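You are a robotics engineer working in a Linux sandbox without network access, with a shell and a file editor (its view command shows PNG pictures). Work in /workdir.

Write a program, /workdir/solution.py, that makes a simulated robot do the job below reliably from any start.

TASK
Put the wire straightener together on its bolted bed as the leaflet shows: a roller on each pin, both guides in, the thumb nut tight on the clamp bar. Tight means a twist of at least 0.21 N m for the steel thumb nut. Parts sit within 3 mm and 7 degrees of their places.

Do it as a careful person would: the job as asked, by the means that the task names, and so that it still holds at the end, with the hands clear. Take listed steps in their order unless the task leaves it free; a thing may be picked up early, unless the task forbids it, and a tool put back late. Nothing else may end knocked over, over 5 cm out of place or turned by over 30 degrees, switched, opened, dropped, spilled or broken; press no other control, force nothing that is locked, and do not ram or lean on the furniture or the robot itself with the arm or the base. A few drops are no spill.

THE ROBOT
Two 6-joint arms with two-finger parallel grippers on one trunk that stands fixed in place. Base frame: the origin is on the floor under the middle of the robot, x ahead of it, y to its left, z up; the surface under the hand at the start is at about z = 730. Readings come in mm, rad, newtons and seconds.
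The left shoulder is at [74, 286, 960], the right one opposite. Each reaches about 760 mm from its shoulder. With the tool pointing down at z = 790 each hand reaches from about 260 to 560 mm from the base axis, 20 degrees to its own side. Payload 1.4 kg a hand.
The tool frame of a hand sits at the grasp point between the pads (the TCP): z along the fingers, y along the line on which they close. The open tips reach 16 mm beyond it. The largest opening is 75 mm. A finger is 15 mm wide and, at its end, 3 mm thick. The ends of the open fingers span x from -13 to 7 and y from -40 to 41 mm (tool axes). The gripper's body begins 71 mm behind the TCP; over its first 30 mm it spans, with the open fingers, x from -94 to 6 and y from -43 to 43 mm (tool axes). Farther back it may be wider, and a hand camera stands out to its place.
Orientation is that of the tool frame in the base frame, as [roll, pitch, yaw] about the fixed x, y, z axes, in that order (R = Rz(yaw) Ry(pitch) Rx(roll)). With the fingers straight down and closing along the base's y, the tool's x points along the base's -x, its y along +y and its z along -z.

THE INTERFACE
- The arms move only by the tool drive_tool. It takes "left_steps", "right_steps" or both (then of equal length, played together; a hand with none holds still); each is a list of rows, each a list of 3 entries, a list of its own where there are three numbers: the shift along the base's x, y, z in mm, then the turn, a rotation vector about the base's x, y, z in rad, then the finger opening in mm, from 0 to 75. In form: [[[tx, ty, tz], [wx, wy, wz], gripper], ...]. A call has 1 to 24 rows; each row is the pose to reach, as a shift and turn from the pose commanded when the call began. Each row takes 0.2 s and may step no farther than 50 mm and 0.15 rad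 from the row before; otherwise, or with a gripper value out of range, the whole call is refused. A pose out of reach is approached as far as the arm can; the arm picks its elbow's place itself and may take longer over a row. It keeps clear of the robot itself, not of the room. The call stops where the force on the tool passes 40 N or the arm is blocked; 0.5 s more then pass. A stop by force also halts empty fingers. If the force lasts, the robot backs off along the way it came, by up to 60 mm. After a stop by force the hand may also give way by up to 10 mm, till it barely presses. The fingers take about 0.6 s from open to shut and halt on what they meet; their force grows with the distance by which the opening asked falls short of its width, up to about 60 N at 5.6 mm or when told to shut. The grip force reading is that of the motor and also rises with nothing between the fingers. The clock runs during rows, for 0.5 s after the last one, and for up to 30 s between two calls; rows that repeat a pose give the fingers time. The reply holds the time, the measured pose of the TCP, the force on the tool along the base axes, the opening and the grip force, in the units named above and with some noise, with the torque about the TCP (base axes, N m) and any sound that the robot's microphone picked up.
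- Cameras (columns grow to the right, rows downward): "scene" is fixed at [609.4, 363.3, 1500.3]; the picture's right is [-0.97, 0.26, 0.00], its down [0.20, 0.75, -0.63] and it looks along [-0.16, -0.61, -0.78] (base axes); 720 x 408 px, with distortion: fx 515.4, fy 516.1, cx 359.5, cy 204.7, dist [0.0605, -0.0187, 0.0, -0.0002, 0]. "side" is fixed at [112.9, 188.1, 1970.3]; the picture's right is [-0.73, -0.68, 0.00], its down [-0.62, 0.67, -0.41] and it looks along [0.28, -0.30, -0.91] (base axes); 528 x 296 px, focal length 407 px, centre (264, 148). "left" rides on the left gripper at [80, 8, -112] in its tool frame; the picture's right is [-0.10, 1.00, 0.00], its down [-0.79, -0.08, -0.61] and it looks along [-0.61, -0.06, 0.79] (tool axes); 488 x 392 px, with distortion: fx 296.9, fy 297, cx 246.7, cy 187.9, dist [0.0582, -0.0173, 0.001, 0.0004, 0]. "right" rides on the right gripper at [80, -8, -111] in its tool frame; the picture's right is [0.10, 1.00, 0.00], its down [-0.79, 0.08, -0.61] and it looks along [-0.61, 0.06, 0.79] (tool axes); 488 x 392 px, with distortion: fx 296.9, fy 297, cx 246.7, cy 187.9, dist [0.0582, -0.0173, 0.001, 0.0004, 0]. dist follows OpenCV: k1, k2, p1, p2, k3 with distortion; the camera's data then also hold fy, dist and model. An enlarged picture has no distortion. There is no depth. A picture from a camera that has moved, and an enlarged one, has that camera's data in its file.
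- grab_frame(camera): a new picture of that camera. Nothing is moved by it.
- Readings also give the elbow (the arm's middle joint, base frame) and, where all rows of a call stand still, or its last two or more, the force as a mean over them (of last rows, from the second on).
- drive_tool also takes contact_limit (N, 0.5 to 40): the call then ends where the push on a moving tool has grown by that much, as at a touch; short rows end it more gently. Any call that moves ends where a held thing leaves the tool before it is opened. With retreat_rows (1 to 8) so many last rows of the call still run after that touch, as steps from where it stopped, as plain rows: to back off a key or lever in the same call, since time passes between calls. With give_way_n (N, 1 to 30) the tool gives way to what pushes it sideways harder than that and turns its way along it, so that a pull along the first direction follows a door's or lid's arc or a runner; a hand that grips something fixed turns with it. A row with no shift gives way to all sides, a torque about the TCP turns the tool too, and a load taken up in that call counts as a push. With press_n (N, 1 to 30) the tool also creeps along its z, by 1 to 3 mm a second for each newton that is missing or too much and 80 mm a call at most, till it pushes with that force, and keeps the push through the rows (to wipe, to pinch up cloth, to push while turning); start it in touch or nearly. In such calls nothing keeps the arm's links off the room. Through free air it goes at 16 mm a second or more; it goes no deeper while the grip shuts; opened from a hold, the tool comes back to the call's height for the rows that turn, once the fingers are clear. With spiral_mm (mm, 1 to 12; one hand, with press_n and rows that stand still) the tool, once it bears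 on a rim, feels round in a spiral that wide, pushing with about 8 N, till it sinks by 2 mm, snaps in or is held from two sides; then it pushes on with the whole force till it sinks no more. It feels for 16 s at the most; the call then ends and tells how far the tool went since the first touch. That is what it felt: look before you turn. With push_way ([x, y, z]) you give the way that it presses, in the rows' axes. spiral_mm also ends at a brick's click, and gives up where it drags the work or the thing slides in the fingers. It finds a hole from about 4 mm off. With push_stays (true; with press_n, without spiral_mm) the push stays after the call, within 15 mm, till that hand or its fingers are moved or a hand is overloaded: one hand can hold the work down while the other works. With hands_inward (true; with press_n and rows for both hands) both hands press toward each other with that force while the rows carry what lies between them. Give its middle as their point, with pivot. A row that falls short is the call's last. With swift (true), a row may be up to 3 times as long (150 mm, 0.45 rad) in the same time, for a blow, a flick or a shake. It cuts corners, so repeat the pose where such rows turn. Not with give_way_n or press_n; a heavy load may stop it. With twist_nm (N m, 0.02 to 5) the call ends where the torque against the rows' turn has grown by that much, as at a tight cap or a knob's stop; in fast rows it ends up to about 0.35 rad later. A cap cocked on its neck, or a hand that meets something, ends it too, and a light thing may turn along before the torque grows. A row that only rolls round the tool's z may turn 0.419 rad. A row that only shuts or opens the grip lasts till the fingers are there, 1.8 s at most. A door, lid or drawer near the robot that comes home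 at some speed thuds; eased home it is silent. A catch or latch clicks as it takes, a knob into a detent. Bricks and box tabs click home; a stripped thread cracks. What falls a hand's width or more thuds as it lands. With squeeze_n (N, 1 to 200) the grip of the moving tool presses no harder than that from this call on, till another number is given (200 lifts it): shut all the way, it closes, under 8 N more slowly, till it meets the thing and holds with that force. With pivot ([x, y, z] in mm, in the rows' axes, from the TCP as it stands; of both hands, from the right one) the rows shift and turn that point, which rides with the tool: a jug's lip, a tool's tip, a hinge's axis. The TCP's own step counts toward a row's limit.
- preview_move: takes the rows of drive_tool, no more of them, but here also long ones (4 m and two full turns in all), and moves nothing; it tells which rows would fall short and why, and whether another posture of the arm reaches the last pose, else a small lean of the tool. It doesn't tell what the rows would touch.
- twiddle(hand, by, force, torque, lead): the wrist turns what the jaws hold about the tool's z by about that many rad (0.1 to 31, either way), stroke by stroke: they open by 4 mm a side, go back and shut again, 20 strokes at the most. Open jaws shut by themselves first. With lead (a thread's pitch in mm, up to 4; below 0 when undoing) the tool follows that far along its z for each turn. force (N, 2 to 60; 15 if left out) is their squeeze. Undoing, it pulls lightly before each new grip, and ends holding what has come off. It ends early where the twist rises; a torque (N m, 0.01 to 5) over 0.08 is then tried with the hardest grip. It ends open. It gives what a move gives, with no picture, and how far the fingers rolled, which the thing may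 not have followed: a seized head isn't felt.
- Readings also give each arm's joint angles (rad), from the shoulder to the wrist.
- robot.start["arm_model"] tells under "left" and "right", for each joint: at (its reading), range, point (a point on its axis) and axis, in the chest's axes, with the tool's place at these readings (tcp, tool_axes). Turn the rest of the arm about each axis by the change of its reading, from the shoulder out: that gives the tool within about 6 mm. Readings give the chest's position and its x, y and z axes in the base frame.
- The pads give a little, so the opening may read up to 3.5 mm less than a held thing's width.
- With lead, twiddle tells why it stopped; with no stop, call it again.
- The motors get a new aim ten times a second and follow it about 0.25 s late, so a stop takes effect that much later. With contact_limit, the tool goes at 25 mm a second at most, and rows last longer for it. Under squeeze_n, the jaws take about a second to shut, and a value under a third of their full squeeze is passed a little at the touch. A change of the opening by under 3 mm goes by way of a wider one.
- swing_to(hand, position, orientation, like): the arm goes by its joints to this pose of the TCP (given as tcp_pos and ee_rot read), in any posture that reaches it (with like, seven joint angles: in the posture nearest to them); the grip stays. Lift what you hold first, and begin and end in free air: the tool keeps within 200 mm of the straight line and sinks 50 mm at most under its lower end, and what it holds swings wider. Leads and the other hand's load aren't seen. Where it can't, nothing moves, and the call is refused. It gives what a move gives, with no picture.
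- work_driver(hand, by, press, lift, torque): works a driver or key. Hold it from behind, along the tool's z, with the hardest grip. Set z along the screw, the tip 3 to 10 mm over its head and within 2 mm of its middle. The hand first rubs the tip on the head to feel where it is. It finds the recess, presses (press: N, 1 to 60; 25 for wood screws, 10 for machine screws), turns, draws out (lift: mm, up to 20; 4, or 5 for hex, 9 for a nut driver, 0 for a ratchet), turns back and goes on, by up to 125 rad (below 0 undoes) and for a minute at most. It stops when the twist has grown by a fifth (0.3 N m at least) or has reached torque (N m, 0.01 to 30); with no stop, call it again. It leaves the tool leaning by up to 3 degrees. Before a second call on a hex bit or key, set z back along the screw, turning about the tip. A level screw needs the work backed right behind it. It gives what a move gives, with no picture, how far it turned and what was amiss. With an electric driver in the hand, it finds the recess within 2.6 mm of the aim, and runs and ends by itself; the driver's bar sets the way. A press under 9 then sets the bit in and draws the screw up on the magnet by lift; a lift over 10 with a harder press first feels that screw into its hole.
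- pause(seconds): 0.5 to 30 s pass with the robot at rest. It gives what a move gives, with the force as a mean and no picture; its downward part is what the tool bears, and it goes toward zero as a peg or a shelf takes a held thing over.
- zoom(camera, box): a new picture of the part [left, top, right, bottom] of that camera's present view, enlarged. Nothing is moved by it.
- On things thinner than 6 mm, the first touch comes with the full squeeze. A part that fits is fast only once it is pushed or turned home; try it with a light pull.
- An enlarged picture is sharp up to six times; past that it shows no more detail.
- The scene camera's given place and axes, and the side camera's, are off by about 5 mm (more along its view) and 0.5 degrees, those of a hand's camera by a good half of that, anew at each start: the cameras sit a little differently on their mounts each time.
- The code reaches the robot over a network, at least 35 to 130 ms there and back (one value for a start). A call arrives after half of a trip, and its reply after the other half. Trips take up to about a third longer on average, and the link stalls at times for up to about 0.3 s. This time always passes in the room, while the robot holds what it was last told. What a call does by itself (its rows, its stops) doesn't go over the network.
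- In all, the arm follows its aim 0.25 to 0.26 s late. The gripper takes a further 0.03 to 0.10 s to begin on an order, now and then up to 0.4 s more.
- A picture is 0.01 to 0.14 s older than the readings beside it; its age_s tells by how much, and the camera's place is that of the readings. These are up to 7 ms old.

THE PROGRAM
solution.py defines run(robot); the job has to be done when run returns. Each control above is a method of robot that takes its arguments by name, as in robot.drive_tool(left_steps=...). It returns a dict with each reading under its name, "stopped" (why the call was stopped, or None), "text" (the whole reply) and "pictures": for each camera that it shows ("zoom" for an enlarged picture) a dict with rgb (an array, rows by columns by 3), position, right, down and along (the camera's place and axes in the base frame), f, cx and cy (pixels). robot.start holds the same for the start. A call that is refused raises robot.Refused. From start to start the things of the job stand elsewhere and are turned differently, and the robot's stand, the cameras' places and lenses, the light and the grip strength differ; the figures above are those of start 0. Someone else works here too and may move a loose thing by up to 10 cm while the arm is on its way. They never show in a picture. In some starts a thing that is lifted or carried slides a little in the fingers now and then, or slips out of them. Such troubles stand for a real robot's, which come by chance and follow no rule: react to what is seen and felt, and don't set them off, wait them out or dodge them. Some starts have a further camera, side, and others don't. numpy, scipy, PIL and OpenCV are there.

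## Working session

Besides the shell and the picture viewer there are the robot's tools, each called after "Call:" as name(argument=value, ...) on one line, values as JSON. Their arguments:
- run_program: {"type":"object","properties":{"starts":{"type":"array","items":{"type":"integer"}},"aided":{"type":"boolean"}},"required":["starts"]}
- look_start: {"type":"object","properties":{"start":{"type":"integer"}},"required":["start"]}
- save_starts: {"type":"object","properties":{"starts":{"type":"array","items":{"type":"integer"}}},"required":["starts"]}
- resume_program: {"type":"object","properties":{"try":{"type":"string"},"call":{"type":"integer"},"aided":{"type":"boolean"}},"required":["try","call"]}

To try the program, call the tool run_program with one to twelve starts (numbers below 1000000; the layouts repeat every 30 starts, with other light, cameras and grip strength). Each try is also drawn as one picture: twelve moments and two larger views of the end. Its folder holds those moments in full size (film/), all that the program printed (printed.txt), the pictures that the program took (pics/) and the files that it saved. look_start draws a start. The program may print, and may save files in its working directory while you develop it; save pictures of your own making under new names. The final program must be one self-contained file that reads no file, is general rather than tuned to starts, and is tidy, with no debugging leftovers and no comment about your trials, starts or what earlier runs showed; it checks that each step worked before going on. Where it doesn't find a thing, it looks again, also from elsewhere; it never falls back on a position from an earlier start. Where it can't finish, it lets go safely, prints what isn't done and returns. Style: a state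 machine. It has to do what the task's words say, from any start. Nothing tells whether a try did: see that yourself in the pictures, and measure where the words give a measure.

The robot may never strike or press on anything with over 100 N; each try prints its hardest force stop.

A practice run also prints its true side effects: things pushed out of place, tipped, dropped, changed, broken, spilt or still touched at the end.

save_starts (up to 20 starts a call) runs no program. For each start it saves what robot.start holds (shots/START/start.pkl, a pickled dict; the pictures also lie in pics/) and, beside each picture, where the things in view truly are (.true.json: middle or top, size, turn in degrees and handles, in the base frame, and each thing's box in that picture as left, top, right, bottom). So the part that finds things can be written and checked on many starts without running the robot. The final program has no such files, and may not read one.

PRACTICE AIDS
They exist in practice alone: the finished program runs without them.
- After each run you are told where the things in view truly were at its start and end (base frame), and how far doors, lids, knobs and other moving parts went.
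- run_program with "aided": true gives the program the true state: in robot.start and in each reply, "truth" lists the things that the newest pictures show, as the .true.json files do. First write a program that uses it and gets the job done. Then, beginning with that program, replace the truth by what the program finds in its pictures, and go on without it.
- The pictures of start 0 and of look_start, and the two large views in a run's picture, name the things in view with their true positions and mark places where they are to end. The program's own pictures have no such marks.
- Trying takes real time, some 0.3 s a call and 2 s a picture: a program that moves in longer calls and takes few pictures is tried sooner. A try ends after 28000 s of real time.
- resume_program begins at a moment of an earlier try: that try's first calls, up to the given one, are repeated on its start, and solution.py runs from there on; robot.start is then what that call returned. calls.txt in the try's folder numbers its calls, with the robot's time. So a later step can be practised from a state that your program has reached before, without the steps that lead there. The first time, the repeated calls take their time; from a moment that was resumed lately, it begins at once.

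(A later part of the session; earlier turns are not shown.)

```bash
cd /workdir; sed -n 1,420p src/p7_job.py
```

```text
# ---------------------------------------------------------------------------- the job

CALIBRATION_VIEWS = [(0, 30, 0, 200), (35, 25, 0, 150), (-35, 25, 0, 150), (0, 12, 18, 130),
                     (0, 48, -15, 150)]     # azimuth, tilt, side tilt (degrees) and distance
SEARCH_SPOTS = [(x, y, 0) for x in (-190, 30) for y in (-320, -110, 90, 280)]
SURE = 0.56                                 # the score from which a find is taken for true
MOST_SETBACKS = 14                          # for one part; a stopover counts as one
MOST_STEPS = 1000                           # of the state machine, for the whole job
MOST_MISSES = 12                            # of a seat's mouth, with one grip
THREAD_PITCH, NUT_OPENING = 1.25, 41
NUT_TWIST, NUT_HELD_TWIST = 0.45, 0.26      # N m beyond the running nut's: at one step, at two


class State(enum.Enum):
    LOCATE = enum.auto()
    CALIBRATE = enum.auto()
    SURVEY = enum.auto()
    SEARCH = enum.auto()
    CONFIRM = enum.auto()
    FIND_TOP = enum.auto()
    CHOOSE = enum.auto()
    APPROACH = enum.auto()
    GRASP = enum.auto()
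    CARRY = enum.auto()
    SET_DOWN = enum.auto()
    TOPPLE = enum.auto()
    INSERT = enum.auto()
    LOWER = enum.auto()
    LOWER_BAR = enum.auto()
    THREAD = enum.auto()
    RELEASE = enum.auto()
    CHECK = enum.auto()
    SHOVE = enum.auto()
    TIGHTEN = enum.auto()
    INSPECT = enum.auto()
    RECOVER = enum.auto()
    FINISH = enum.auto()
    DONE = enum.auto()


class Job:
    """The state machine. Each state is a method of the same name that gives the next state, or
    raises a Setback, which leads to RECOVER."""

    def __init__(self, robot):
        self.robot = robot
        self.arms = [Arm(robot, side) for side in SHOULDERS]
        self.arms[1].other, self.arms[0].other = self.arms
        self.room = None
        self.scene = None
        self.seats = leaflet_seats()
        self.loose = []                 # the things that stand on the table or in the rack
        self.leads = []                 # what may be a missing part, till it is seen from near by
        self.doubtful = []              # what is unsure even then, to be tried last
        self.unsearched = []            # the stretches of table that the hands have yet to look at
        self.first_tiles = []           # the scene camera's pictures from before anything was moved
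        self.first_places = {}          # the corners of each part in them
        self.last_tiles = []
        self.plan = Plan()
        self.hold = np.eye(4)           # the held thing's pose in the tool frame
        self.taken_with = np.eye(4)     # the tool's pose when it took that thing
        self.probe = None
        self.touch = None               # the tool's pose when the held part last stood on a rim
        self.farness = collections.Counter()    # how much too far off each hand sees each kind
        self.tight = False
        self.tightenings = collections.Counter()    # how often each arm has begun on the nut
        self.setbacks = collections.Counter()

    def work(self):
        state = State.LOCATE
        for _ in range(MOST_STEPS):
            state = self.step(state)
            if state is State.DONE:
                return
        self.step(State.FINISH)

    def step(self, state):
        try:
            return getattr(self, state.name.lower())()
        except (Setback, self.robot.Refused, ValueError, cv2.error) as setback:
            print(f"Setback in {state.name}: {setback}")
            self.note_setback()
            return State.DONE if state is State.FINISH else State.RECOVER

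    def note_setback(self, weight=1):
        """Counts a setback against the present step, and steers later plans off the failed one."""
        self.setbacks[self.next_seat] += weight
        if self.plan.grip is not None:
            ends = self.plan.start, self.plan.goal
            self.plan.arm.shunned += [pose @ self.plan.grip for pose in ends]

    # ---- what is where

    @property
    def next_seat(self):
        return next((seat for seat in self.seats
                     if not seat.checked or seat.kind is NUT and not self.tight), None)

    @property
    def things(self):
        return self.loose + [seat.thing for seat in self.seats if seat.thing]

    def missing(self, kinds):
        """Those of these kinds that are not all accounted for."""
        known = collections.Counter(thing.kind for thing in self.things)
        return [kind for kind in kinds if known[kind] < kind.count]

    def free_seat(self, kind):
        return next(seat for seat in self.seats if seat.kind is kind and not seat.thing)

    def solids(self, *without):
        return [solid for thing in self.things if thing not in without for solid in thing.solids()]

    def obstacles(self, *without):
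        return BED.solids + self.room.solids + self.solids(*without)

    def scene_view(self, box=None):
        if box is None:
            view = View(self.robot.grab_frame(camera="scene")["pictures"]["scene"])
        else:
            view = View(self.robot.zoom(camera="scene", box=box)["pictures"]["zoom"])
        view.pose = self.scene.pose @ inv(self.scene.read_pose) @ view.read_pose
        view.screens = self.room.solids
        view.table = table_colour(view, self.things)
        return view

    def hand_view(self, arm, points=None):
        view = arm.picture(points)
        view.screens = [solid.moved(arm.tool) for solid in hand_solids(arm.gap)[:-2]]
        view.screens += self.room.solids
        view.table = table_colour(view, self.things)
        return view

    def hand_by_bed(self, arm, wide=False):
        """Looks at the bed. Gives the view from where the hand truly is, and the bed's fit."""
        view = self.hand_view(arm)
        held = self.plan.thing.kind.shape.placed(arm.tool @ self.hold) if len(arm.load) else []
        view.screens += held
        screened, believed = view.behind(self.solids()), view.pose
        found = Fit(np.eye(4)) if wide else find_camera(screened, spread(3, 3, 1, 1))
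        if found.support < 0.55:
            screened.pose = believed
            found = find_camera(screened, spread(15, 15, 4, 4), wide=True)
        view.pose = screened.pose
        view.screens = [solid.moved(view.pose @ inv(believed)) for solid in view.screens]
        return view, found

    def sight_bed(self, arm, wide=False):
        """Corrects the arm's place by the bed, if that shows. Gives the view."""
        view, found = self.hand_by_bed(arm, wide)
        if found.support > 0.5:
            arm.learn_place(view.pose @ inv(arm.mount), min(1, 0.5 / found.doubt[:3].max()))
        return view

    def sight_thing(self, arm, thing, radius):
        """Corrects a thing's known place with the hand's camera. Gives the view."""
        kind, first = thing.kind, radius > 6
        points = np.vstack([thing.corners + way * (radius + 6) for way in (X, -X, Y, -Y)])
        view = self.hand_view(arm, points).behind(BED.solids + self.solids(thing))
        if not first and view.outline(kind.shape, thing.pose)[3] < 0.4:
            return view
        level, lying = abs(thing.pose[2, :3]).max() > 0.999, abs(thing.pose[2, 2]) < 0.9
        doubt = spread(4, 2, 0.1 if level else 3, 8)

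        def turned_by(turns):
            poses = [turning(Z, turn, thing.at) @ thing.pose for turn in turns]
            return locate(view, kind, poses, radius, doubt, 6)

        seen = turned_by(range(-8, 9, 4) if first and (kind.turns or lying) else [0])
        if first and (kind is GUIDE or lying):
            other = turned_by(range(15, 350, 6))
            seen = other if other.score > seen.score + 0.08 * lying else seen
        elif first and kind is BLOCK:   # only its holes tell which way round it is
            other = locate(view, kind, [seen.pose @ about(Z, np.pi)], 3, doubt, 1)
            seen = other if other.score > seen.score + 0.04 else seen
        if not lying and glaring(kind, arm.tool):
            seen.pose[:3, 3] = toward(view.eye, seen.at, max(thing.at[2], kind.size[2] / 2))
        if seen.score < 0.35 + 0.2 * (norm(seen.at - thing.at) > 1.6 * radius):
            if lying and not first:
                return view
            self.loose.remove(thing)
            raise Setback(f"the {kind.name} is not where it was")
        alike = equivalents(kind, seen.pose)
        if kind is GUIDE and lying:
            alike = np.vstack([alike, alike @ about(X, np.pi)])
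        thing.pose = min(alike, key=lambda pose: norm(between(thing.pose, pose)[3:]))
        return view

    def sight_hold(self, arm):
        """Measures how the held thing sits in the fingers, in which it may have slid."""
        kind, centre = self.plan.thing.kind, self.hold[:3, 3]
        if not self.holding(arm):
            raise Setback(f"the {kind.name} slipped out")
        points = apply(arm.tool @ self.hold, kind.corners * 1.15 + 3 * np.sign(kind.corners))
        view = self.hand_view(arm, points).seen_from(arm.tool)
        coarse = view.excerpt(centre, norm(kind.size) / 2 + 12, 1.6)
        poses = [turning(Y, turn, PINCH) @ self.hold for turn in range(-35, 36, 5)]
        if kind is GUIDE or self.plan.seat not in self.seats:
            upward = self.plan.thing.pose[2, :3]
            poses += list(self.hold @ about(upward, np.arange(-45, 46, 6) * DEG))
        matches = best_slides(coarse, coarse.edge_maps(1.2), kind.shape, poses, 16, 3)
        guesses = [shift(view.pose[:3, :2] @ slide / coarse.scale(centre) * (1, 0, 1)) @ pose
                   for _, pose, slide in matches]
        widths = (*np.geomspace(max(2, view.scale(centre) * 1.4), 1.4, 4), 1, 0.7)
        doubt = np.r_[2, 0.5, 2, np.array([1, 1 if kind is PIN else 1.8, 3]) * DEG]
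        found = likeliest([fit(view, kind.shape, guess, doubt, widths, pivot=PINCH)
                           for guess in (self.hold, *guesses)])
        if found.support > 0.42 and not (upright(arm.tool @ self.hold) and glaring(kind, arm.tool)):
            self.hold = found.pose
            arm.load = apply(self.hold, kind.corners)

    def sight_host(self, view, seat):
        """Measures where the part truly sits that another is to go into or onto."""
        host = seat.host.thing
        doubt = spread(0.3, 0.1, 0.2, 1) if host.kind is PIN else spread(0.7, 0.2, 0.2, 1)
        view = view.behind(BED.solids + self.solids(host))
        found = fit(view, host.kind.shape, seat.host.place, doubt)
        if found.support > 0.5 and found.shown > 0.3:
            host.pose = found.pose

    def lower_end(self, tool):
        """Where the held part's lower end is with the tool at a pose."""
        pose = tool @ self.hold
        return apply(pose, (0, 0, -self.plan.thing.kind.size[2] / 2 * np.sign(pose[2, 2])))

    def sight_depth(self, arm):
        """How deep the held part is in its seat. A hand bends under load, so only sight tells."""
        view, found = self.hand_by_bed(arm)
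        bend = 0 if found.support > 0.5 else 2.5
        self.touch = shift(0, 0, bend) @ view.pose @ inv(arm.mount)
        return self.plan.seat.rim - self.lower_end(self.touch)[2]

    def draw_hold_nearer(self, arm, distance):
        """Moves the held part's believed place along the line on which the camera sees its end."""
        sight = arm.mount[:3, 3] - apply(inv(arm.tool), self.lower_end(arm.tool))
        self.hold = shift(sight / norm(sight) * distance) @ self.hold

    def learn_from_miss(self, arm):
        """Notes where the part came down. A picture tells poorly how far off a slim part is;
        that it stood on the rim tells it well."""
        seat, end = self.plan.seat, self.lower_end(self.touch)
        if seat.kind in (PIN, GUIDE) and abs(seat.rim - end[2]) < 5:
            sight = apply(self.touch, arm.mount[:3, 3]) - end
            nearer = np.clip((seat.rim - end[2]) * norm(sight) / max(sight[2], 40), -5, 5)
            self.draw_hold_nearer(arm, nearer)
            self.farness[arm, seat.kind] += 0.6 * nearer * (self.probe.misses == 0)
        self.probe.missed((self.lower_end(self.touch) - seat.mouth)[:2])

    def sight_seat(self, view, seat):
        """The fit of a part in its seat, or else somewhere above it."""
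        place, kind = seat.place, seat.kind
        view = view.behind(BED.solids + self.solids(seat.thing))
        highest = seat.at_depth(-2)[2, 3] - place[2, 3]
        guesses = [shift(0, 0, up) @ place for up in np.arange(0, highest, 4)]
        if kind is BLOCK:
            guesses += [shift(0, out * side, 4.3) @ place @ about(Y, 5.4 * DEG * side)
                        for side in (-1, 1) for out in (2, 5, 8, 11, 14)]
        widths = (*np.geomspace(max(2, view.scale(place[:3, 3])), 1.4, 3), 1, 0.7)
        doubt = spread(1.2, 1.5, 2, 2) if kind is BLOCK else spread(0.7, 1.5, 0.1, 2)
        return likeliest([fit(view, kind.shape, guess, doubt, widths) for guess in guesses])

    def overlook(self, arm, point, azimuth, tilt=25, side=0, distance=75):
        """Takes the open hand to where its camera has a clear view of a point."""
        turn = (about(Z, arm.bearing(point)) @ about(X, side * DEG)
                @ facing(azimuth * DEG, tilt * DEG))
        self.bring(arm, shift(point) @ turn @ shift(30, 0, -distance), 75.0, 30)

    def look_down(self, arm, point, azimuth, distance):
        """Takes the open hand to a steep view of a point: from farther back, from right above or
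        from another side where it has to. Tells whether there is such a view."""
        step, turn = np.array(list(itertools.product(range(-6, 9), (0, -15, 15, -40, 40)))).T
        tilt, back = np.minimum(5 + 6 * step, 35), distance + 25 * np.maximum(step, 0)
        tools = shift(point) @ facing(arm.bearing(point) + (azimuth + turn) * DEG, tilt * DEG)
        tools[:, :3, 3] += tools[:, :3, 0] * 30 - tools[:, :3, 2] * back[:, None]
        costs = effort(arm, tools, 75, self.room.solids) + abs(step) + abs(turn) / 12
        costs += 8 * blind(arm, tools, point - 25 * X, self.room.solids)
        if np.isfinite(costs.min()):
            self.bring(arm, tools[costs.argmin()], 75.0, 15)
        return np.isfinite(costs.min())

    def examine(self, arm, seat):
        """Looks whether a part is in its seat, from other sides too if it does not seem so."""
        corners, fits = apply(seat.place, seat.kind.corners), []
        for azimuth in (None, -30, 30):
            if azimuth is not None:
                self.overlook(arm, seat.mouth, azimuth)
            self.sight_bed(arm)
            view = self.hand_view(arm, np.vstack([corners, corners + 20 * Z]))
            sight = view.eye - seat.mouth
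            if norm(sight[:2]) > 0.35 * sight[2]:
                fits.append(self.sight_seat(view, seat))
                if seated(seat, fits[-1]):
                    return fits[-1]
        return max(fits, key=lambda found: found.support, default=Fit(seat.place))

    # ---- the arms

    def lay_out_rests(self):
        """Works out where each arm can wait, from straight ahead outward up to the wall."""
        for arm, outward in zip(self.arms, (1, -1)):
            rests = arm.shoulder @ about(Z, outward * np.arange(-20, 91, 5) * DEG) @ REST
            clear = [apply(rest, BODY_SKIN)[:, 1].min() > self.room.wall_y + 22 for rest in rests]
            rests = list(rests[:max(1, np.cumprod(clear).sum())])
            arm.rests = rests[4:] or rests[-1:]

    def nearest_arm(self, point):
        return min(self.arms, key=lambda arm: norm(arm.shoulder[:3, 3] - point))

    def shade(self, arm, tool):
        """How much of the table an arm hides from the scene camera at a pose."""
        joints = [frame[:3, 3] for frame in joint_frames(arm.links_for(tool)[0])]
        points = apply(arm.shoulder, np.linspace(joints[:-1], joints[1:], 6).reshape(-1, 3))
        points = np.vstack([points, apply(tool, BODY_SKIN[::8])])
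        eye = self.scene.eye
        shadow = eye + (points - eye) * eye[2] / (eye[2] - points[:, 2:])
        beyond = (abs(shadow[:, :2] - (-50, -75)) - (250, 350)).max(1)
        return ramp(beyond, 90, -30) @ ramp(self.room.stand.distance(shadow), -20, 60)

    def park(self, arm, rest):
        if arm.parked is not rest:
            arm.opening = 75.0
            try:
                arm.travel(rest, self.room)
            except Setback:
                arm.rests = arm.rests[:-2] or arm.rests[:1]
                raise
            arm.parked = rest

    def bring(self, arm, goal, opening, extra=0):
        """Clears the other arm away, and takes this one over a goal."""
        self.park(arm.other, arm.other.rests[-1])
        arm.opening = opening
        arm.travel(goal, self.room, extra)

    def holding(self, arm):
        return (arm.opening == 0
                and min(self.plan.thing.kind.size) - 4 < arm.gap < self.plan.width + 2.5)

    def let_go(self, arm, opening, rise):
        """Opens the fingers and takes them straight up, clear of everything."""
        arm.load = np.empty((0, 3))
        arm.set_fingers(opening)
        start = arm.tool
        if start[2, 3] < CARRY_HEIGHT + 15:
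            arm.glide(shift(0, 0, rise) @ start, 8, 0)
        arm.glide(arm.clear(shift(0, 0, rise) @ start, self.room), 20)

    def goal_tool(self, depth, aside=(0, 0)):
        """The tool's pose that has the held part so deep in its seat."""
        position = self.plan.seat.at_depth(depth)[:3, 3] + np.r_[aside, 0]
        return pose_of(self.plan.goal[:3, :3], position) @ inv(self.hold)

    def eased_aside(self, arm):
        """How far off the seat's middle the hand has to stay so as not to bear on its sides."""
        mouth = self.plan.seat.mouth
        return np.clip(twist_of(arm.tool @ inv(self.goal_tool(4)), mouth)[:2], -2, 2)

    def replan(self, seat):
        """Plans anew for the held part: to a seat, else to a stopover, else back where it was."""
        arm, thing, solids = self.plan.arm, self.plan.thing, self.obstacles()
        choices = [Choice(arm, arm.gap + 1, inv(self.hold)[None], np.zeros(1))]
        plan = best_plan(choices, thing, seat, solids) if seat else Plan()
        if not plan.arm:
            later = self.free_seat(thing.kind)
            plan = stopover_plan(choices, self.arms, thing, later, solids, self.room)
        if not plan.arm:
            pose = pose_of((self.taken_with @ self.hold)[:3, :3], thing.at)
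            back = Seat(thing.kind, pose, thing.corners[:, 2].min(), 0)
            plan = Plan(0, arm, arm.gap + 1, inv(self.hold), pose, thing, back)
        self.plan = plan
        return State.CARRY

    def hold_changed(self):
        change = between(self.hold, inv(self.plan.grip))
        return norm(change[:3]) > 5 or norm(change[3:]) > 5 * DEG

    # ---- the states: finding and choosing

    def locate(self):
        """Finds the bed with the scene camera, and so the frame that all places are kept in."""
        if self.setbacks:
            for arm in self.arms:
                arm.send([REST] * 3)
        scene = View(self.robot.grab_frame(camera="scene")["pictures"]["scene"])
        bed = find_bed(scene).pose
        box = scene.box_round(apply(bed, BED.solids[0].corners * 1.2))
        found = fit(View(self.robot.zoom(camera="scene", box=box)["pictures"]["zoom"]),
                    BED, bed, spread(10, 8, 0.5, 3))
        if found.support < 0.42:
            raise Setback("the bed is not in sight")
        scene.pose = inv(found.pose) @ scene.read_pose
        scene.table = table_colour(scene)
        level_bed = shift(found.pose[:2, 3], TABLE_HEIGHT) @ about(Z, yaw_of(found.pose))
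        base = true_base(scene, inv(level_bed))
        self.scene, self.room = scene, Room(scene, base)
        for arm in self.arms:
            arm.find_fingers(arm.lens)
            arm.shoulder = base @ arm.shoulder
        self.lay_out_rests()
        return State.CALIBRATE

    def calibrate(self):
        """Shows each hand the bed from several sides, to learn the errors of its arm."""
        for arm in self.arms:
            self.plan = Plan(arm=arm)
            for view in CALIBRATION_VIEWS:
                self.overlook(arm, np.zeros(3), *view)
                self.sight_bed(arm, wide=True)
            if len(arm.sightings) < 3:
                raise Setback(f"the {arm.side} hand does not see the bed")
        return State.SURVEY

    def survey(self):
        """Parks the arms where they hide the least, and looks for things with the scene camera."""
        for arm in sorted(self.arms, key=lambda arm: arm.parked is not None):
            self.park(arm, min(arm.rests, key=lambda rest: self.shade(arm, rest)))
        self.scene = self.scene_view()
        boxes = tile_boxes(self.scene, grid((-310, 230), (-450, 330), 20).reshape(-1, 3))
```

```bash
cd /workdir; cat src/p5_arm.py
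```

```text
# ---------------------------------------------------------------------------- the arms

FLIP = np.diag([-1.0, 1, -1, 1])        # the tool pointing down, its camera toward -x
REST = shift(200, 0, 35) @ FLIP         # where a hand waits, seen from its shoulder
SHOULDERS = {"left": (60, 300, 960), "right": (60, -300, 960)}
UPPER_ARM, FOREARM, WRIST, FLANGE = 264, (245, 60), 74, (44, 166.3)
LINKS = [(shift(0, 0, 0), Z), (shift(20, 0, 0), Y),
         (shift(0, 0, UPPER_ARM) @ about(Y, -np.pi / 2), Y),
         (shift(FOREARM[0], 0, FOREARM[1]) @ about(Y, -np.pi / 2), Y),
         (shift(0, 0, -WRIST), X), (shift(0, 0, 0), -Z)]
JOINT_RANGES = np.array([(-2.5, 2.5), (-1.53, 2.05), (0.3, 3.0), (-1.51, 1.51), (-1.51, 1.51),
                         (-2.05, 2.05)])
LONGEST_SPAN = 514                      # from the shoulder to the wrist
YAW_PLAY = 0.13 * DEG                   # the first joint's backlash, which no reading shows
WIDEST_MISS = 12                        # of an empty hand, at the end of a move through free air
FRICTION = np.array([0.08, 0.2, 0.18, 0.5, 0.38, 0.4]) * DEG   # how far each joint trails its aim


class Setback(Exception):
    """A step did not work out."""


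def joint_frames(joints):
    """The frames of the six joints and of the tool, seen from the shoulder."""
    frames = [np.eye(4)]
    for (link, axis), angle in zip(LINKS, np.moveaxis(joints, -1, 0)):
        frames.append(frames[-1] @ link @ about(axis, angle))
    return frames[1:] + [frames[-1] @ shift(-FLANGE[0], 0, -FLANGE[1]) @ FLIP]


def forward(joints):
    return joint_frames(joints)[-1]


def backward(tools):
    """Joint angles for tool poses seen from the shoulder, and the span that each takes."""
    wrist = (tools @ (-FLANGE[0], 0, -FLANGE[1], 1))[..., :3]
    yaw = np.arctan2(wrist[..., 1], wrist[..., 0])
    way = (about(Z, -yaw) @ tools)[..., :3, 2]
    pitch, side = np.arctan2(way[..., 0], -way[..., 2]), np.arcsin(np.clip(way[..., 1], -1, 1))
    rest = about(X, -side) @ about(Y, pitch) @ about(Z, -yaw) @ tools @ FLIP
    out = np.hypot(wrist[..., 0], wrist[..., 1]) - 20 - WRIST * np.sin(pitch)
    up = wrist[..., 2] + WRIST * np.cos(pitch)
    span, forearm = np.hypot(out, up), np.hypot(*FOREARM)
    cosine = (span ** 2 - UPPER_ARM ** 2 - forearm ** 2) / (2 * UPPER_ARM * forearm)
    bend = np.arccos(np.clip(cosine, -1, 1))
    rise = (np.arctan2(up, out)
            + np.arctan2(forearm * np.sin(bend), UPPER_ARM + forearm * np.cos(bend)))
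    elbow = bend + np.arctan2(FOREARM[1], FOREARM[0])
    roll = -np.arctan2(rest[..., 1, 0], rest[..., 0, 0])
    return np.stack([yaw, np.pi / 2 - rise, elbow, np.pi / 2 + rise - elbow - pitch, side, roll],
                    -1), span


def eased(count):
    """Shares of a way for so many rows, starting and ending softly."""
    return (1 - np.cos(np.arange(1, count + 1) / count * np.pi)) / 2


def in_steps(poses, pace, turn, least=1):
    """The way through poses, from the first one on, in steps of less than pace and turn."""
    rows = []
    for start, end in zip(poses, poses[1:]):
        twist = between(start, end)
        count = max(least, int(max(norm(twist[:3]) / pace, norm(twist[3:]) / turn)) + 1)
        rows += [motion(twist * (i + 1) / count, start[:3, 3]) @ start for i in range(count)]
    return rows


def pose_gap(one, other):
    """About how far the parts of a hand move between two poses."""
    return norm(between(one, other) * (1, 1, 1, 100, 100, 100))


def rows_needed(twist, pace, turn=0.13):
    return max(1, int(np.ceil(1.57 * max(norm(twist[:3]) / pace, norm(twist[3:]) / turn))))


class Arm:
    """One arm: where its hand truly is, and how to get it to a pose in spite of soft joints."""

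    def __init__(self, robot, side):
        self.robot, self.side = robot, side
        self.shoulder = shift(SHOULDERS[side])
        self.errors = np.zeros(18)      # joint zeros, the shoulder's place, the hand's place
        self.local = np.eye(4)          # what the last picture of the bed left unexplained
        self.sightings = []
        self.command = self.reading_in(robot.start)
        self.joints = backward(self.command)[0]
        self.slack = 0.0                # where the first joint stands in its backlash
        self.sag = np.zeros(6)          # how far each joint comes to rest short of its aim
        self.sag_doubt = 9.0            # the variance of that, over that of a single stop
        self.command_known = True
        self.target = None              # where it was last sent, as far as its joints allow
        self.trail = []                 # the commands that it has last gone through
        self.opening = 75.0
        self.load = np.empty((0, 3))    # the corners of what it holds, in the tool frame
        self.rests = []                 # the poses in which it can wait, the outermost last
        self.parked = None              # the one in which it waits
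        self.other = None
        self.shunned = []               # poses in which the present step has gone wrong
        self.reply = robot.start
        self.lens = View(robot.start["pictures"][side])
        self.read_mount = inv(shift(SHOULDERS[side]) @ self.command) @ self.lens.read_pose
        self.mount = self.read_mount

    # ---- where the hand is

    def reading_in(self, reply):
        rotation = Rotation.from_euler("xyz", reply[self.side + "_ee_rot"]).as_matrix()
        return pose_of(rotation, np.subtract(reply[self.side + "_tcp_pos"], SHOULDERS[self.side]))

    def note(self, reading):
        joints = backward(reading)[0]
        self.slack = np.clip(self.slack + joints[0] - self.joints[0], -YAW_PLAY, YAW_PLAY)
        self.joints = joints

    @property
    def links(self):
        return self.joints - np.eye(6)[0] * self.slack

    @property
    def gap(self):
        """The measured opening of the fingers."""
        return self.reply[self.side + "_opening"]

    def model(self, links, errors):
        return (self.shoulder @ motion(errors[6:12]) @ forward(links + errors[:6])
                @ motion(errors[12:]))

    def tool_at(self, links):
        return self.local @ self.model(links, self.errors)

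    @property
    def tool(self):
        return self.tool_at(self.links)

    def links_for(self, tools):
        origin = self.local @ self.shoulder @ motion(self.errors[6:12])
        joints, span = backward(inv(origin) @ tools @ inv(motion(self.errors[12:])))
        return joints - self.errors[:6], span

    def bearing(self, point):
        """The azimuth in which a point lies from the shoulder."""
        x, y, _ = point - self.shoulder[:3, 3]
        return np.arctan2(y, x)

    def within_reach(self, tool, span=LONGEST_SPAN):
        """The pose, drawn in toward the shoulder as far as it is out of reach."""
        for _ in range(3):
            inward = (self.shoulder[:3, 3] - tool[:3, 3]) * (1, 1, 0)
            tool = shift(inward / norm(inward) * max(0, self.links_for(tool)[1] - span)) @ tool
        return tool

    def learn_place(self, tool, trust):
        """Takes in that the hand is truly at this pose, and fits the arm's errors anew."""
        near = [s for s in self.sightings if norm(s[0] - self.links) < 6 * DEG]
        self.sightings = [s for s in self.sightings if not any(s is n for n in near[1:])]
        self.sightings.append((self.links, tool, trust))
        links, tools, trusts = (np.array(column) for column in zip(*self.sightings))
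        doubt = np.r_[np.full(6, 3.5 * DEG), spread(14, 2, 0.1, 0.6), spread(1, 1, 0.4, 0.4)]

        def misses(errors):
            now = self.model(links, errors)
            turns = Rotation.from_matrix(now[:, :3, :3] @ tools[:, :3, :3].transpose(0, 2, 1))
            off = np.c_[now[:, :3, 3] - tools[:, :3, 3], turns.as_rotvec()] / spread(1, 1, 0.3, 0.3)
            return np.r_[(off * trusts[:, None]).ravel(), errors / doubt]

        self.errors = least_squares(misses, self.errors, x_scale=doubt, loss="soft_l1",
                                    f_scale=2, max_nfev=8).x
        self.local = tool @ inv(self.model(self.links, self.errors))

    # ---- its camera

    def picture(self, points=None, most=3):
        """A picture from the hand's camera; an enlarged one if points to be shown are given."""
        if points is None:
            view = View(self.robot.grab_frame(camera=self.side)["pictures"][self.side])
        else:
            self.lens.pose = self.tool @ self.mount
            box = self.lens.box_round(points, most)
            view = View(self.robot.zoom(camera=self.side, box=box)["pictures"]["zoom"])
        self.note(inv(shift(SHOULDERS[self.side])) @ view.read_pose @ inv(self.read_mount))
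        view.pose = self.tool @ self.mount
        return view

    def find_fingers(self, view):
        """Measures how the camera sits on the hand, by the outline of the open fingers."""
        view = view.seen_from(view.pose @ inv(self.read_mount))
        outline = finger_outline(self.gap)
        _, _, slide = best_slides(view, view.edge_maps(1.5), outline, [np.eye(4)], 22, 1)[0]
        start = shift(view.pose[:3, :2] @ slide / view.scale(np.zeros(3)))
        found = fit(view, outline, np.eye(4), spread(4, 4, 0.3, 0.3), (3, 2, 2, 1.4, 1), start)
        if found.support > 0.6:
            self.mount = inv(found.pose) @ self.read_mount
        return found.support > 0.6

    # ---- moving

    def doubt_command(self):
        """Has the next moves measure the commanded pose anew, and after that the sag."""
        self.command_known, self.sag, self.sag_doubt = False, np.zeros(6), 9.0

    def drive(self, aims, **options):
        """Drives through poses as the motors read them. Tells whether it got to the last one."""
        rows = in_steps([self.command, *aims], 48, 0.145)
        for batch in (rows[first:first + 24] for first in range(0, len(rows), 24)):
            twists = [between(self.command, row) for row in batch]
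            steps = [[twist[:3].tolist(), twist[3:].tolist(), self.opening] for twist in twists]
            self.reply = self.robot.drive_tool(**{self.side + "_steps": steps}, **options)
            self.note(self.reading_in(self.reply))
            if self.reply["stopped"] or "out of reach" in self.reply["text"]:
                self.command = self.reading_in(self.reply)
                self.doubt_command()
                self.trail += batch[:np.argmin([pose_gap(self.command, row) for row in batch])]
                return False
            self.command, self.trail = batch[-1], self.trail[-60:] + batch
        return True

    def send(self, aims):
        """Drives through poses. Where the arm cannot go on, it goes a little way back."""
        if self.drive(aims):
            return
        stopped, trail, way = self.reply["stopped"], self.trail, []
        while trail and not stopped and (not way or pose_gap(self.command, way[-1]) < 25):
            way.append(trail.pop())
        self.drive(way)
        self.trail = trail
        raise Setback(stopped or f"the {self.side} arm falls short")

    def follow(self, tools, rest=2, free=True):
        """Takes the hand through poses, one to a row. Each joint is aimed as far ahead as its
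        friction holds it back; in free air its sag is learnt from where it stops."""
        margin = 0 if self.command_known else 3 * DEG
        limits = (JOINT_RANGES + (margin, -margin)).T
        links = np.vstack([self.links, np.clip(self.links_for(np.array(tools))[0], *limits)])
        self.target = self.tool_at(links[-1])
        rows = np.arange(1, len(links))
        heading = links[np.minimum(rows + 1, rows[-1])] - links[np.maximum(rows - 6, 0)]
        heading = np.clip(heading / (0.08 * DEG), -1, 1)
        aims = links[1:] + self.sag + heading * FRICTION
        aims[:, 0] += heading[:, 0] * YAW_PLAY + (1 - abs(heading[:, 0])) * self.slack
        aims = np.clip(aims, *limits)
        self.send(forward(np.vstack([aims] + [aims[-1:]] * rest)))
        if free and not self.command_known:
            self.command = forward(aims[-1] + self.links - links[-1])
        elif free:
            self.sag_doubt += 0.2 + abs(links[-1] - links[0]).max() / (15 * DEG)
            gain = self.sag_doubt / (self.sag_doubt + 1)
            self.sag += gain * np.clip(links[-1] - self.links, -0.03, 0.03)
            self.sag_doubt *= 1 - gain

    def glide(self, goal, pace=12, rest=2, free=True):
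        """Goes straight to a pose, by at most pace mm a row."""
        start = self.tool
        twist = between(start, goal)
        tools = [motion(twist * share, start[:3, 3]) @ start
                 for share in eased(rows_needed(twist, pace))]
        self.follow([self.within_reach(tool) for tool in tools], rest, free)

    def trace(self, poses, pace=2.5, turn=0.06):
        """Goes slowly from pose to pose, in touch with the work."""
        tools = in_steps(poses, pace, turn, 2)
        self.follow([self.within_reach(tool) for tool in tools], free=False)

    def clear(self, tool, room, extra=0):
        """The pose, moved up and away till the hand and its load are clear of everything."""
        points = apply(tool, np.vstack([hand_points(self.opening), self.load]))
        return self.within_reach(shift(room.way_out(points, extra)) @ tool, LONGEST_SPAN - 7)

    def travel(self, goal, room, extra=0):
        """Swings over everything on the table to the nearest clear pose to a goal."""
        self.local, self.parked = np.eye(4), None
        ends = np.array([self.clear(self.tool, room), self.clear(goal, room, extra)])
        way = np.linspace(*self.links_for(ends)[0], 14)[1:-1]
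        bulge = 14 * min(1, norm(between(*ends)[:3]) / 150)
        way = [self.clear(self.tool_at(links), room, extra + bulge * min(i + 1, 12 - i, 3) / 3)
               for i, links in enumerate(way)]
        path = [self.tool, ends[0], *way, ends[1]]
        twists = [between(*pair) for pair in zip(path, path[1:])]
        rows = np.cumsum([0] + [max(norm(t[:3]) / 42, norm(t[3:]) / 0.135, 1e-6) for t in twists])
        places = np.interp(eased(int(1.57 * rows[-1]) + 2) * rows[-1], rows, np.arange(len(path)))
        legs = np.minimum(places.astype(int), len(twists) - 1)
        self.follow([motion(twists[leg] * (place - leg), path[leg][:3, 3]) @ path[leg]
                     for leg, place in zip(legs, places)])
        if not len(self.load):
            self.arrive()

    def arrive(self):
        """Sees to it that the empty hand has got to its target in free air."""
        for _ in range(3):
            if norm(between(self.tool, self.target)[:3]) < WIDEST_MISS:
                self.command_known = True
                return
            self.doubt_command()
            self.glide(self.target)
        raise Setback(f"the {self.side} hand does not get where it is sent")

    def sparing_yaw(self, goal, point):
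        """The goal, leant about a point so that the first joint need not turn by a hair."""
        change = self.links_for(goal)[0][0] - self.links[0]
        if abs(change) > 0.3 * DEG:
            return goal
        wrist = apply(goal, (-FLANGE[0], 0, -FLANGE[1]))
        outward = (wrist - self.shoulder[:3, 3]) * (1, 1, 0)
        return motion(np.r_[0, 0, 0, outward * change / (wrist - point)[2]], point) @ goal

    def settle(self, goal, point, tolerance, pace=12, tries=3):
        """Goes to a pose and corrects until a point that rides with the hand is in its place."""
        for _ in range(tries):
            aim = self.sparing_yaw(goal, point)
            self.glide(aim, pace)
            if norm(twist_of(self.tool @ inv(aim), point)[:3] * (1, 1, 0.6)) < tolerance:
                break

    def set_fingers(self, opening, **options):
        self.opening = float(np.clip(opening, 0, 75))
        self.sag_doubt += 1
        if not self.drive([self.command] * 2, **options) and self.reply["stopped"]:
            raise Setback(self.reply["stopped"])
```

```bash
cd /workdir; cat src/p4_finding.py
```

```text
# ---------------------------------------------------------------------------- finding things

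WORK_AREA = ((-330, 250), (-470, 400))


def grid(xs, ys, step, height=0):
    """Points of a level grid, with x along the first index."""
    x, y = np.meshgrid(np.arange(*xs, step), np.arange(*ys, step), indexing="ij")
    return np.stack([x, y, np.full(x.shape, height)], -1).astype(float)


def likeness(colour, rgb, table):
    """How much, from 0 to 1, pixels look like a colour, taking the table for a middle grey."""
    red, green, blue = np.moveaxis(np.log((rgb + 6.0) / (table + 6.0)), -1, 0)
    light, warmth = (red + green + blue) / 3, red - blue
    tint = np.hypot(red - green, green - blue)
    if colour == "table":
        return ramp(tint, 0.16, 0.08) * ramp(light, -0.85, -0.65)
    if colour == "green":
        return ramp(green - (red + blue) / 2, 0.08, 0.16) * ramp(green - red, 0.05, 0.15)
    if colour == "black":
        return ramp(light, -0.2, -0.7) * ramp(tint, 0.5, 0.3)
    if colour == "grey":
        return ramp(tint, 0.45, 0.25) * ramp(light, -1.1, -0.7)
    if colour == "red":
        return ramp(red - green, 0.25, 0.45) * ramp(red - 2 * green + blue, 0.05, 0.3)
    if colour == "yellow":
        glare = 1 + ramp(rgb[..., 0], 240, 255)
        return ramp(warmth * glare, 0.12, 0.3) * ramp((green - blue) * glare, 0.08, 0.2)
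    return ramp(tint, 0.12, 0.25)


def find_bed(view):
    """The bed's pose in the frame that the view's pose is given in, by its colour and edges."""
    step = 4
    points = grid((100, 900), (-600, 600), step, TABLE_HEIGHT + 14)
    pixels = view.project(points)
    colours, seen = sample(view.rgb, pixels), view.inside(pixels)
    near = seen & (norm(points[..., :2] - (450, 0), axis=-1) < 300)
    green = (likeness("green", colours, np.median(colours[near], 0)) * seen).astype("f4")
    cells, best = grid((-160, 161), (-160, 161), step), (-np.inf,)
    for yaw in np.arange(0, 180, 4) * DEG:
        beyond = (abs(apply(about(Z, -yaw), cells)[..., :2]) - (65, 115)).max(-1)
        match = cv2.filter2D(green, -1, (beyond < 0) - 1.5 * ((beyond > 8) & (beyond < 22)))
        if match.max() > best[0]:
            best = match.max(), points[np.unravel_index(match.argmax(), match.shape)], yaw
    _, centre, yaw = best
    poses = [shift(centre[:2], TABLE_HEIGHT) @ about(Z, yaw + (half + nudge) * DEG)
             for half in (0, 180) for nudge in (-4, -2, 0, 2, 4)]
    fits = [fit(view, BED, slid(view, pose, slide), spread(10, 6, 0.5, 3), (2, 1.4, 1, 0.7))
            for _, pose, slide in best_slides(view, view.edge_maps(1), BED, poses, 12, 4)]
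    return max(fits, key=lambda found: found.support)


def slid(view, pose, slide, rise=0.01):
    """The pose, shifted so that its picture slides by so many pixels. The shift is mostly level;
    rise tells how likely a shift up or down is against a level one."""
    centre = pose[:3, 3]
    step = view.ground(view.project(centre) + slide, centre[2]) - centre
    ray = centre + step - view.eye
    weighted = ray / (1, 1, rise ** 2)
    return shift(step - ray * (step @ weighted) / (ray @ weighted)) @ pose


def tile_boxes(view, points):
    """Overlapping boxes for enlarged pictures that together show these points in detail."""
    pixels = view.project(points)
    pixels = pixels[view.inside(pixels)]
    size = view.size / np.clip(1.3 / view.scale(np.zeros(3)), 2, 4)
    low, high = pixels.min(0), np.maximum(pixels.max(0) - size, pixels.min(0))
    overlap = 60 * view.scale(np.zeros(3))
    counts = np.ceil((high - low) / (size - overlap)).astype(int) + 1
    corners = itertools.product(*[np.linspace(*ends) for ends in zip(low, high, counts)])
    corners = [np.minimum(corner, view.size - size) for corner in corners]
    return [[int(value) for value in (*corner, *(corner + size))] for corner in corners
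            if (abs(pixels - corner - size / 2) < size / 2 - overlap / 3).all(1).any()]


def table_colour(view, things=()):
    """The colour of the bare table in a picture."""
    pixels = grid((4, view.size[0] - 4), (4, view.size[1] - 4), 12)[..., :2].reshape(-1, 2)
    points = view.ground(pixels)
    bare = (abs(points[:, :2] - (-70, -40)) < (235, 350)).all(1)
    solids = [BED.solids[0], *view.screens, *[s for thing in things for s in thing.solids()]]
    bare[bare] = ~hidden(view.eye, points[bare] + 0.5 * Z, solids)
    colours = sample(cv2.blur(view.rgb, (3, 3)), pixels[None, bare | (bare.sum() < 20)])[0]
    colours = colours.astype(float)
    hues = np.log(colours[:, [0, 2]] + 6) - np.log(colours[:, 1:2] + 6)
    plain = norm(hues, axis=1) < 0.35
    common = np.median(hues[plain | ~plain.any()], 0)
    apart = norm(hues - common, axis=1)
    return np.median(colours[apart <= np.quantile(apart, 0.4)], 0)


def colours_of(view, kind, pose):
    """Colours that a picture has inside a thing's outline, and just outside it."""
    corners = apply(pose, kind.corners)
    hull = cv2.convexHull(view.project(corners).astype("f4"))[:, 0]
    rim = np.vstack([hull + share * (np.roll(hull, 1, 0) - hull) for share in (0, 0.33, 0.67)])
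    middle = view.project(pose[:3, 3])
    outward = (rim - middle) / norm(rim - middle, axis=1, keepdims=True)
    within = np.vstack([middle + part * (rim - middle) for part in (0.4, 0.6, 0.8)])
    beyond = rim + outward * (2 + 4 * view.scale(pose[:3, 3]))
    for pixels, height in ((within, pose[2, 3]), (beyond, corners[:, 2].min() + 2)):
        seen = view.inside(pixels) & ~hidden(view.eye, view.ground(pixels, height), view.screens)
        yield sample(view.rgb, pixels[None])[0, seen] if seen.any() else view.table[None]


def colour_match(view, kind, pose):
    """How well a thing's colour fills its outline, less how much it spills beyond it."""
    inside, outside = colours_of(view, kind, pose)
    glare = 0.7 * ramp(inside.min(1), 235, 250)
    within = np.maximum(likeness(kind.colour, inside, view.table), glare).mean()
    beyond = likeness(kind.colour, outside, view.table).mean()
    if kind.colour == "grey":
        return within - 0.7 * ramp(likeness("green", inside, view.table).mean(), 0.6, 0.95)
    return min(1, within * (2 if kind.colour == "black" else 1)) - 0.6 * beyond


def rated(view, kind, found):
    """A fit as a thing, scored by its edges and its colour."""
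    score = found.support * ramp(colour_match(view, kind, found.pose), -0.2, 0.7)
    return Thing(kind, found.pose, score * ramp(found.shown, 0.2, 0.7), view.eye)


def locate(view, kind, poses, radius, doubt, tries=4):
    """The best match for a thing within a radius of any of these poses, which share a place."""
    centre, extent = poses[0][:3, 3], norm(kind.size) / 2
    coarse = view.excerpt(centre, extent + radius, min(1.5, 32 / extent))
    reach = int(radius * coarse.scale(centre)) + 2
    blur = max(2, 1.5 * view.scale(centre) / coarse.scale(centre))
    widths = (*np.geomspace(blur, 1.4, 3), 1, 0.7)
    matches = best_slides(coarse, coarse.edge_maps(1.2), kind.shape, poses, reach, tries)
    starts = [slid(coarse, pose, slide, doubt[2] / radius) for _, pose, slide in matches]
    starts += list(poses) if len(poses) == 1 else []
    guesses = [shift(0, 0, centre[2] - start[2, 3]) @ start for start in starts]
    fits = [fit(view, kind.shape, guess, doubt, widths, start)
            for guess, start in zip(guesses, starts)]
    best = max((rated(view, kind, found) for found in fits), key=lambda thing: thing.score)
    if kind is NUT and len(poses) > 1 and abs(best.pose[2, 2]) < 0.9:
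        other = rated(view, kind, fit(view, kind.shape, best.pose @ HUB_ACROSS, doubt, widths[2:]))
        return other if other.score > best.score + 0.05 else best
    return best


def roller_or_nut(view, thing):
    """Tells the two discs apart, by their bores and by how dark their sides are."""
    doubt = spread(5, 1, 0.2, 5)
    roller, nut = (fit(view, kind.shape, thing.pose, doubt) for kind in (ROLLER, NUT))
    within, _ = colours_of(view, ROLLER, roller.pose)
    light = np.quantile(np.log((within + 6.0) / (view.table + 6.0)).mean(1), 0.15)
    if (roller.support - nut.support + 0.06) / 0.04 - (light + 1.05) / 0.3 > 0:
        return rated(view, ROLLER, roller)
    return rated(view, NUT, nut)


def any_yaw(kind, rest, place):
    """The poses of a thing that rests on a place in one way, however it is turned there."""
    turns = kind.turns if abs(rest[2, 2]) > 0.999 else 1
    return shift(place) @ about(Z, np.arange(0, 360 / turns, 6) * DEG if turns else [0]) @ rest


def upright(pose):
    return pose[2, 2] > 0.9


def right_way_up(kind, pose):
    """The pose, turned over if it is upside down and the thing is the same either way up."""
    turned = pose[2, 2] < -0.5 and kind in (BLOCK, BAR, PIN, ROLLER)
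    return pose @ about(Y, np.pi * turned)


def on_bed(points):
    return (abs(points[..., :2]) < (62, 112)).all(-1)


def hole_lead(view, pose):
    """How much more a guide's near face shows its hole at this pose than end for end."""
    face = np.sign(apply(inv(pose), view.eye)[0]) * GUIDE.size[0] / 2

    def colour(z):
        spots = np.c_[np.full(8, face), polygon(1, 8, 0, z)]
        return sample(view.soft, view.project(apply(pose, spots))[None])[0].mean(0)

    plain = np.median([colour(z) for z in (-12, 0, 12)], 0)
    return norm(colour(GUIDE_HOLE) - plain) - norm(colour(-GUIDE_HOLE) - plain)


def likely_places(view, kind, known, room):
    """Places, best first, where a picture has an unknown patch of this kind's size and colour."""
    step = 2
    points = grid(*WORK_AREA, step, kind.size[2] / 2)
    pixels = view.project(points)
    seen = view.inside(pixels)
    seen[seen] = room.shows_table(view, pixels[seen])
    image = (likeness(kind.colour, view.rgb, view.table) * view.fresh).astype("f4")
    if kind.colour == "grey":
        slope = np.hypot(*[cv2.Sobel(view.soft.mean(2), -1, *way) for way in ((1, 0), (0, 1))])
        image *= ramp(slope, 0.04, 0.2)
    for thing in known:
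        if thing.kind.colour == kind.colour:
            image *= 1 - view.silhouette(thing.corners)
    patch = sample(image, pixels) * seen
    width = np.sqrt(kind.size[0] * kind.size[1]) / 2.5 / step
    patch = cv2.GaussianBlur(patch, (0, 0), width) - cv2.GaussianBlur(patch, (0, 0), 2.2 * width)
    peaks = (patch == maximum_filter(patch, int(3 * width))) & (patch > 0.04) & seen
    return points[peaks][np.argsort(-patch[peaks])]


def toward(eye, point, height):
    """Where the ray from an eye through a point comes to a height."""
    return eye + (point - eye) * (height - eye[2]) / (point[2] - eye[2])


def footings(eye, point, half, solids, margin):
    """The spots on the table and on top of solids where a thing with this half height could
    rest and be seen toward a point, the highest first."""
    spots = {0: toward(eye, point, half) - half * Z}
    for solid in solids:
        top = solid.corners[:, 2].max()
        spot = toward(eye, point, top + half) - half * Z
        if top < 45 and solid.distance(spot - Z) < margin:
            spots[round(top / 2)] = spot
    return [spots[level] for level in sorted(spots, reverse=True)]


def sunk(thing, solids):
    """Whether the upper half of a thing would lie within one of the solids."""
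    points = (thing.at + thing.corners) / 2
    points[:, 2] = np.maximum(points[:, 2], thing.at[2])
    return any(solid.distance(points).min() < -1.5 for solid in solids)


def detect(view, kind, known, room, fallen):
    """What seems to be of this kind in a picture, besides the known things. One that may have
    fallen is looked for in every way to rest, and on other things too."""
    solids = BED.solids + [solid for thing in known for solid in thing.solids()]
    view = view.behind(solids)
    places = likely_places(view, kind, known, room)
    if fallen:
        guesses = [(rest, spot) for place in places[:kind.count + 3] for rest in kind.rests
                   for spot in footings(view.eye, place, rest[2, 3], solids, 3)]
    else:
        guesses = [(kind.rests[0], place * (1, 1, 0))
                   for place in places[~on_bed(places)][:kind.count + 3]]
    found = [locate(view, kind, any_yaw(kind, rest, spot), 8 + max(kind.size) / 4,
                    spread(5, 3, 8, 15) if spot[2] > 1 else spread(5, 0.7, 0.2, 15))
             for rest, spot in guesses]
    if kind in (ROLLER, NUT) and not fallen:
        found = [roller_or_nut(view, thing) for thing in found]
    return [thing for thing in found
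            if room.on_table(thing.at) and not (fallen and sunk(thing, solids))]


def in_both(views, kind, poses, doubt):
    """The match for a thing near these poses that two views bear out best."""
    found = []
    for first, second in (views, views[::-1]):
        one = locate(first, kind, poses, 16, doubt)
        two = locate(second, kind, [one.pose], 2 * doubt[2] + 3, doubt)
        for _ in range(3 if doubt[2] > 1 else 0):
            one = locate(first, kind, [two.pose], 2 * doubt[2], doubt, 2)
            two = locate(second, kind, [one.pose], 2 * doubt[2], doubt, 2)
        agreement = ramp(norm(one.at - two.at), 9, 4.5)
        score = np.sqrt(one.score * two.score) * agreement
        found.append(Thing(kind, right_way_up(kind, two.pose), score))
    return max(found, key=lambda thing: thing.score)


def closer_look(views, kind, lead, solids):
    """How a thing of this kind may lie where a lead was seen, by two views from near by: level
    on the table or on something else, or failing that, leaning on something."""
    guesses = [(rest, spot) for rest in kind.rests
               for spot in footings(lead.seen_from, lead.at, rest[2, 3], solids, 12)]
    found = [in_both(views, kind, any_yaw(kind, *guess), spread(5, 0.5, 0.1, 15))
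             for guess in guesses]
    if max(thing.score for thing in found) < 0.55:
        for rest, spot in [guess for guess in guesses if guess[1][2] > 1]:
            middle = toward(lead.seen_from, lead.at, rest[2, 3] + 0.7 * spot[2])
            poses = np.vstack([any_yaw(kind, about(X, lean * DEG) @ pose_of(rest[:3, :3]), middle)
                               for lean in (15, 35)])
            found.append(in_both(views, kind, poses, spread(5, 4, 10, 15)))
            found[-1].score -= 0.06
    return [thing for thing in found if not sunk(thing, solids)]


def overlap(one, other):
    """Whether two things would take up the same space. A pin may stand in the other's hole."""
    pairs = ((one, other), (other, one))
    if any(a.kind is PIN and upright(a.pose) and b.kind in (RACK, BLOCK, ROLLER) for a, b in pairs):
        return False
    return any((solid.distance(np.vstack([b.at, 0.3 * b.at + 0.7 * b.corners])) < 0).any()
               for a, b in pairs for solid in a.solids())


def sift(found, known, least=0.45, spare=0):
    """The best of the finds, as many as are missing of each kind and none within another."""
    kept = list(known)
    for thing in sorted(found, key=lambda thing: -thing.score):
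        enough = sum(other.kind is thing.kind for other in kept) >= thing.kind.count + spare
        if thing.score > least and not enough and not any(overlap(thing, other) for other in kept):
            kept.append(thing)
    return kept[len(known):]


def table_edges(view, stand):
    """The x of the table's near edge and the y of its right edge, where the wall stands."""
    step = 3
    points = grid((-450, 120), (-600, 200), step)
    pixels = view.project(points)
    seen = view.inside(pixels)
    seen[seen] = ~hidden(view.eye, points[seen], [stand])
    bare = (likeness("table", sample(view.rgb, pixels), view.table) - 0.45) * seen
    xs, ys = points[:, 0, 0], points[0, :, 1]
    near = xs[np.cumsum(bare[::-1, ys > -330].mean(1))[::-1].argmax()]
    right = ys[np.cumsum(bare[xs > -230, ::-1].mean(0))[::-1].argmax()]
    return min(near, -150), min(right, -250)


def true_base(view, base):
    """The robot's base frame, shifted so that the front edge of its stand lies where it shows."""
    light = np.log(view.rgb.mean(2) + 6).astype("f4")
    points = grid((STAND_FRONT - 28, STAND_FRONT + 28), (-420, 300), 1, STAND_TOP)[:, ::5]
    pixels = view.project(apply(base, points))
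    across = sample(light, pixels) * view.inside(pixels).all(0)
    steps = np.clip(across[:-4] - across[4:], -0.3, 0.3).mean(1)
    if steps.max() <= 0.04:
        return base
    return base @ shift(points[steps.argmax() + 2, 0, 0] - STAND_FRONT, 0, 0)


def find_easel(view):
    """The pose of the easel, by the rim of the bright leaflet that leans on it."""
    light = cv2.GaussianBlur(np.log(view.rgb.min(2) + 6.0).astype("f4"), (0, 0), 1.2)
    places, found = grid((80, 300), (-220, 120), 7).reshape(-1, 1, 3), []
    for yaw in np.arange(-24, 25, 2) * DEG:
        corners = view.project(places + apply(about(Z, yaw), LEAFLET))
        sides = np.roll(corners, -1, 1) - corners
        normals = sides[..., ::-1] * (1, -1) / norm(sides, axis=-1, keepdims=True)
        normals *= np.sign((normals * corners).sum((1, 2), keepdims=True)
                           - (normals * corners[:, :1]).sum((1, 2), keepdims=True))
        rim = np.hstack([corners + share * sides for share in np.arange(0.03, 1, 0.06)])
        outward = 3 * np.tile(normals, (1, rim.shape[1] // 4, 1))
        steps = sample(light, rim - outward) - sample(light, rim + outward)
        scores = (np.clip(steps, -0.2, 0.3) * view.inside(rim)).mean(1)
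        found.append((scores.max(), yaw, scores.argmax()))
    _, yaw, best = max(found)
    return shift(places[best, 0]) @ about(Z, yaw)
```

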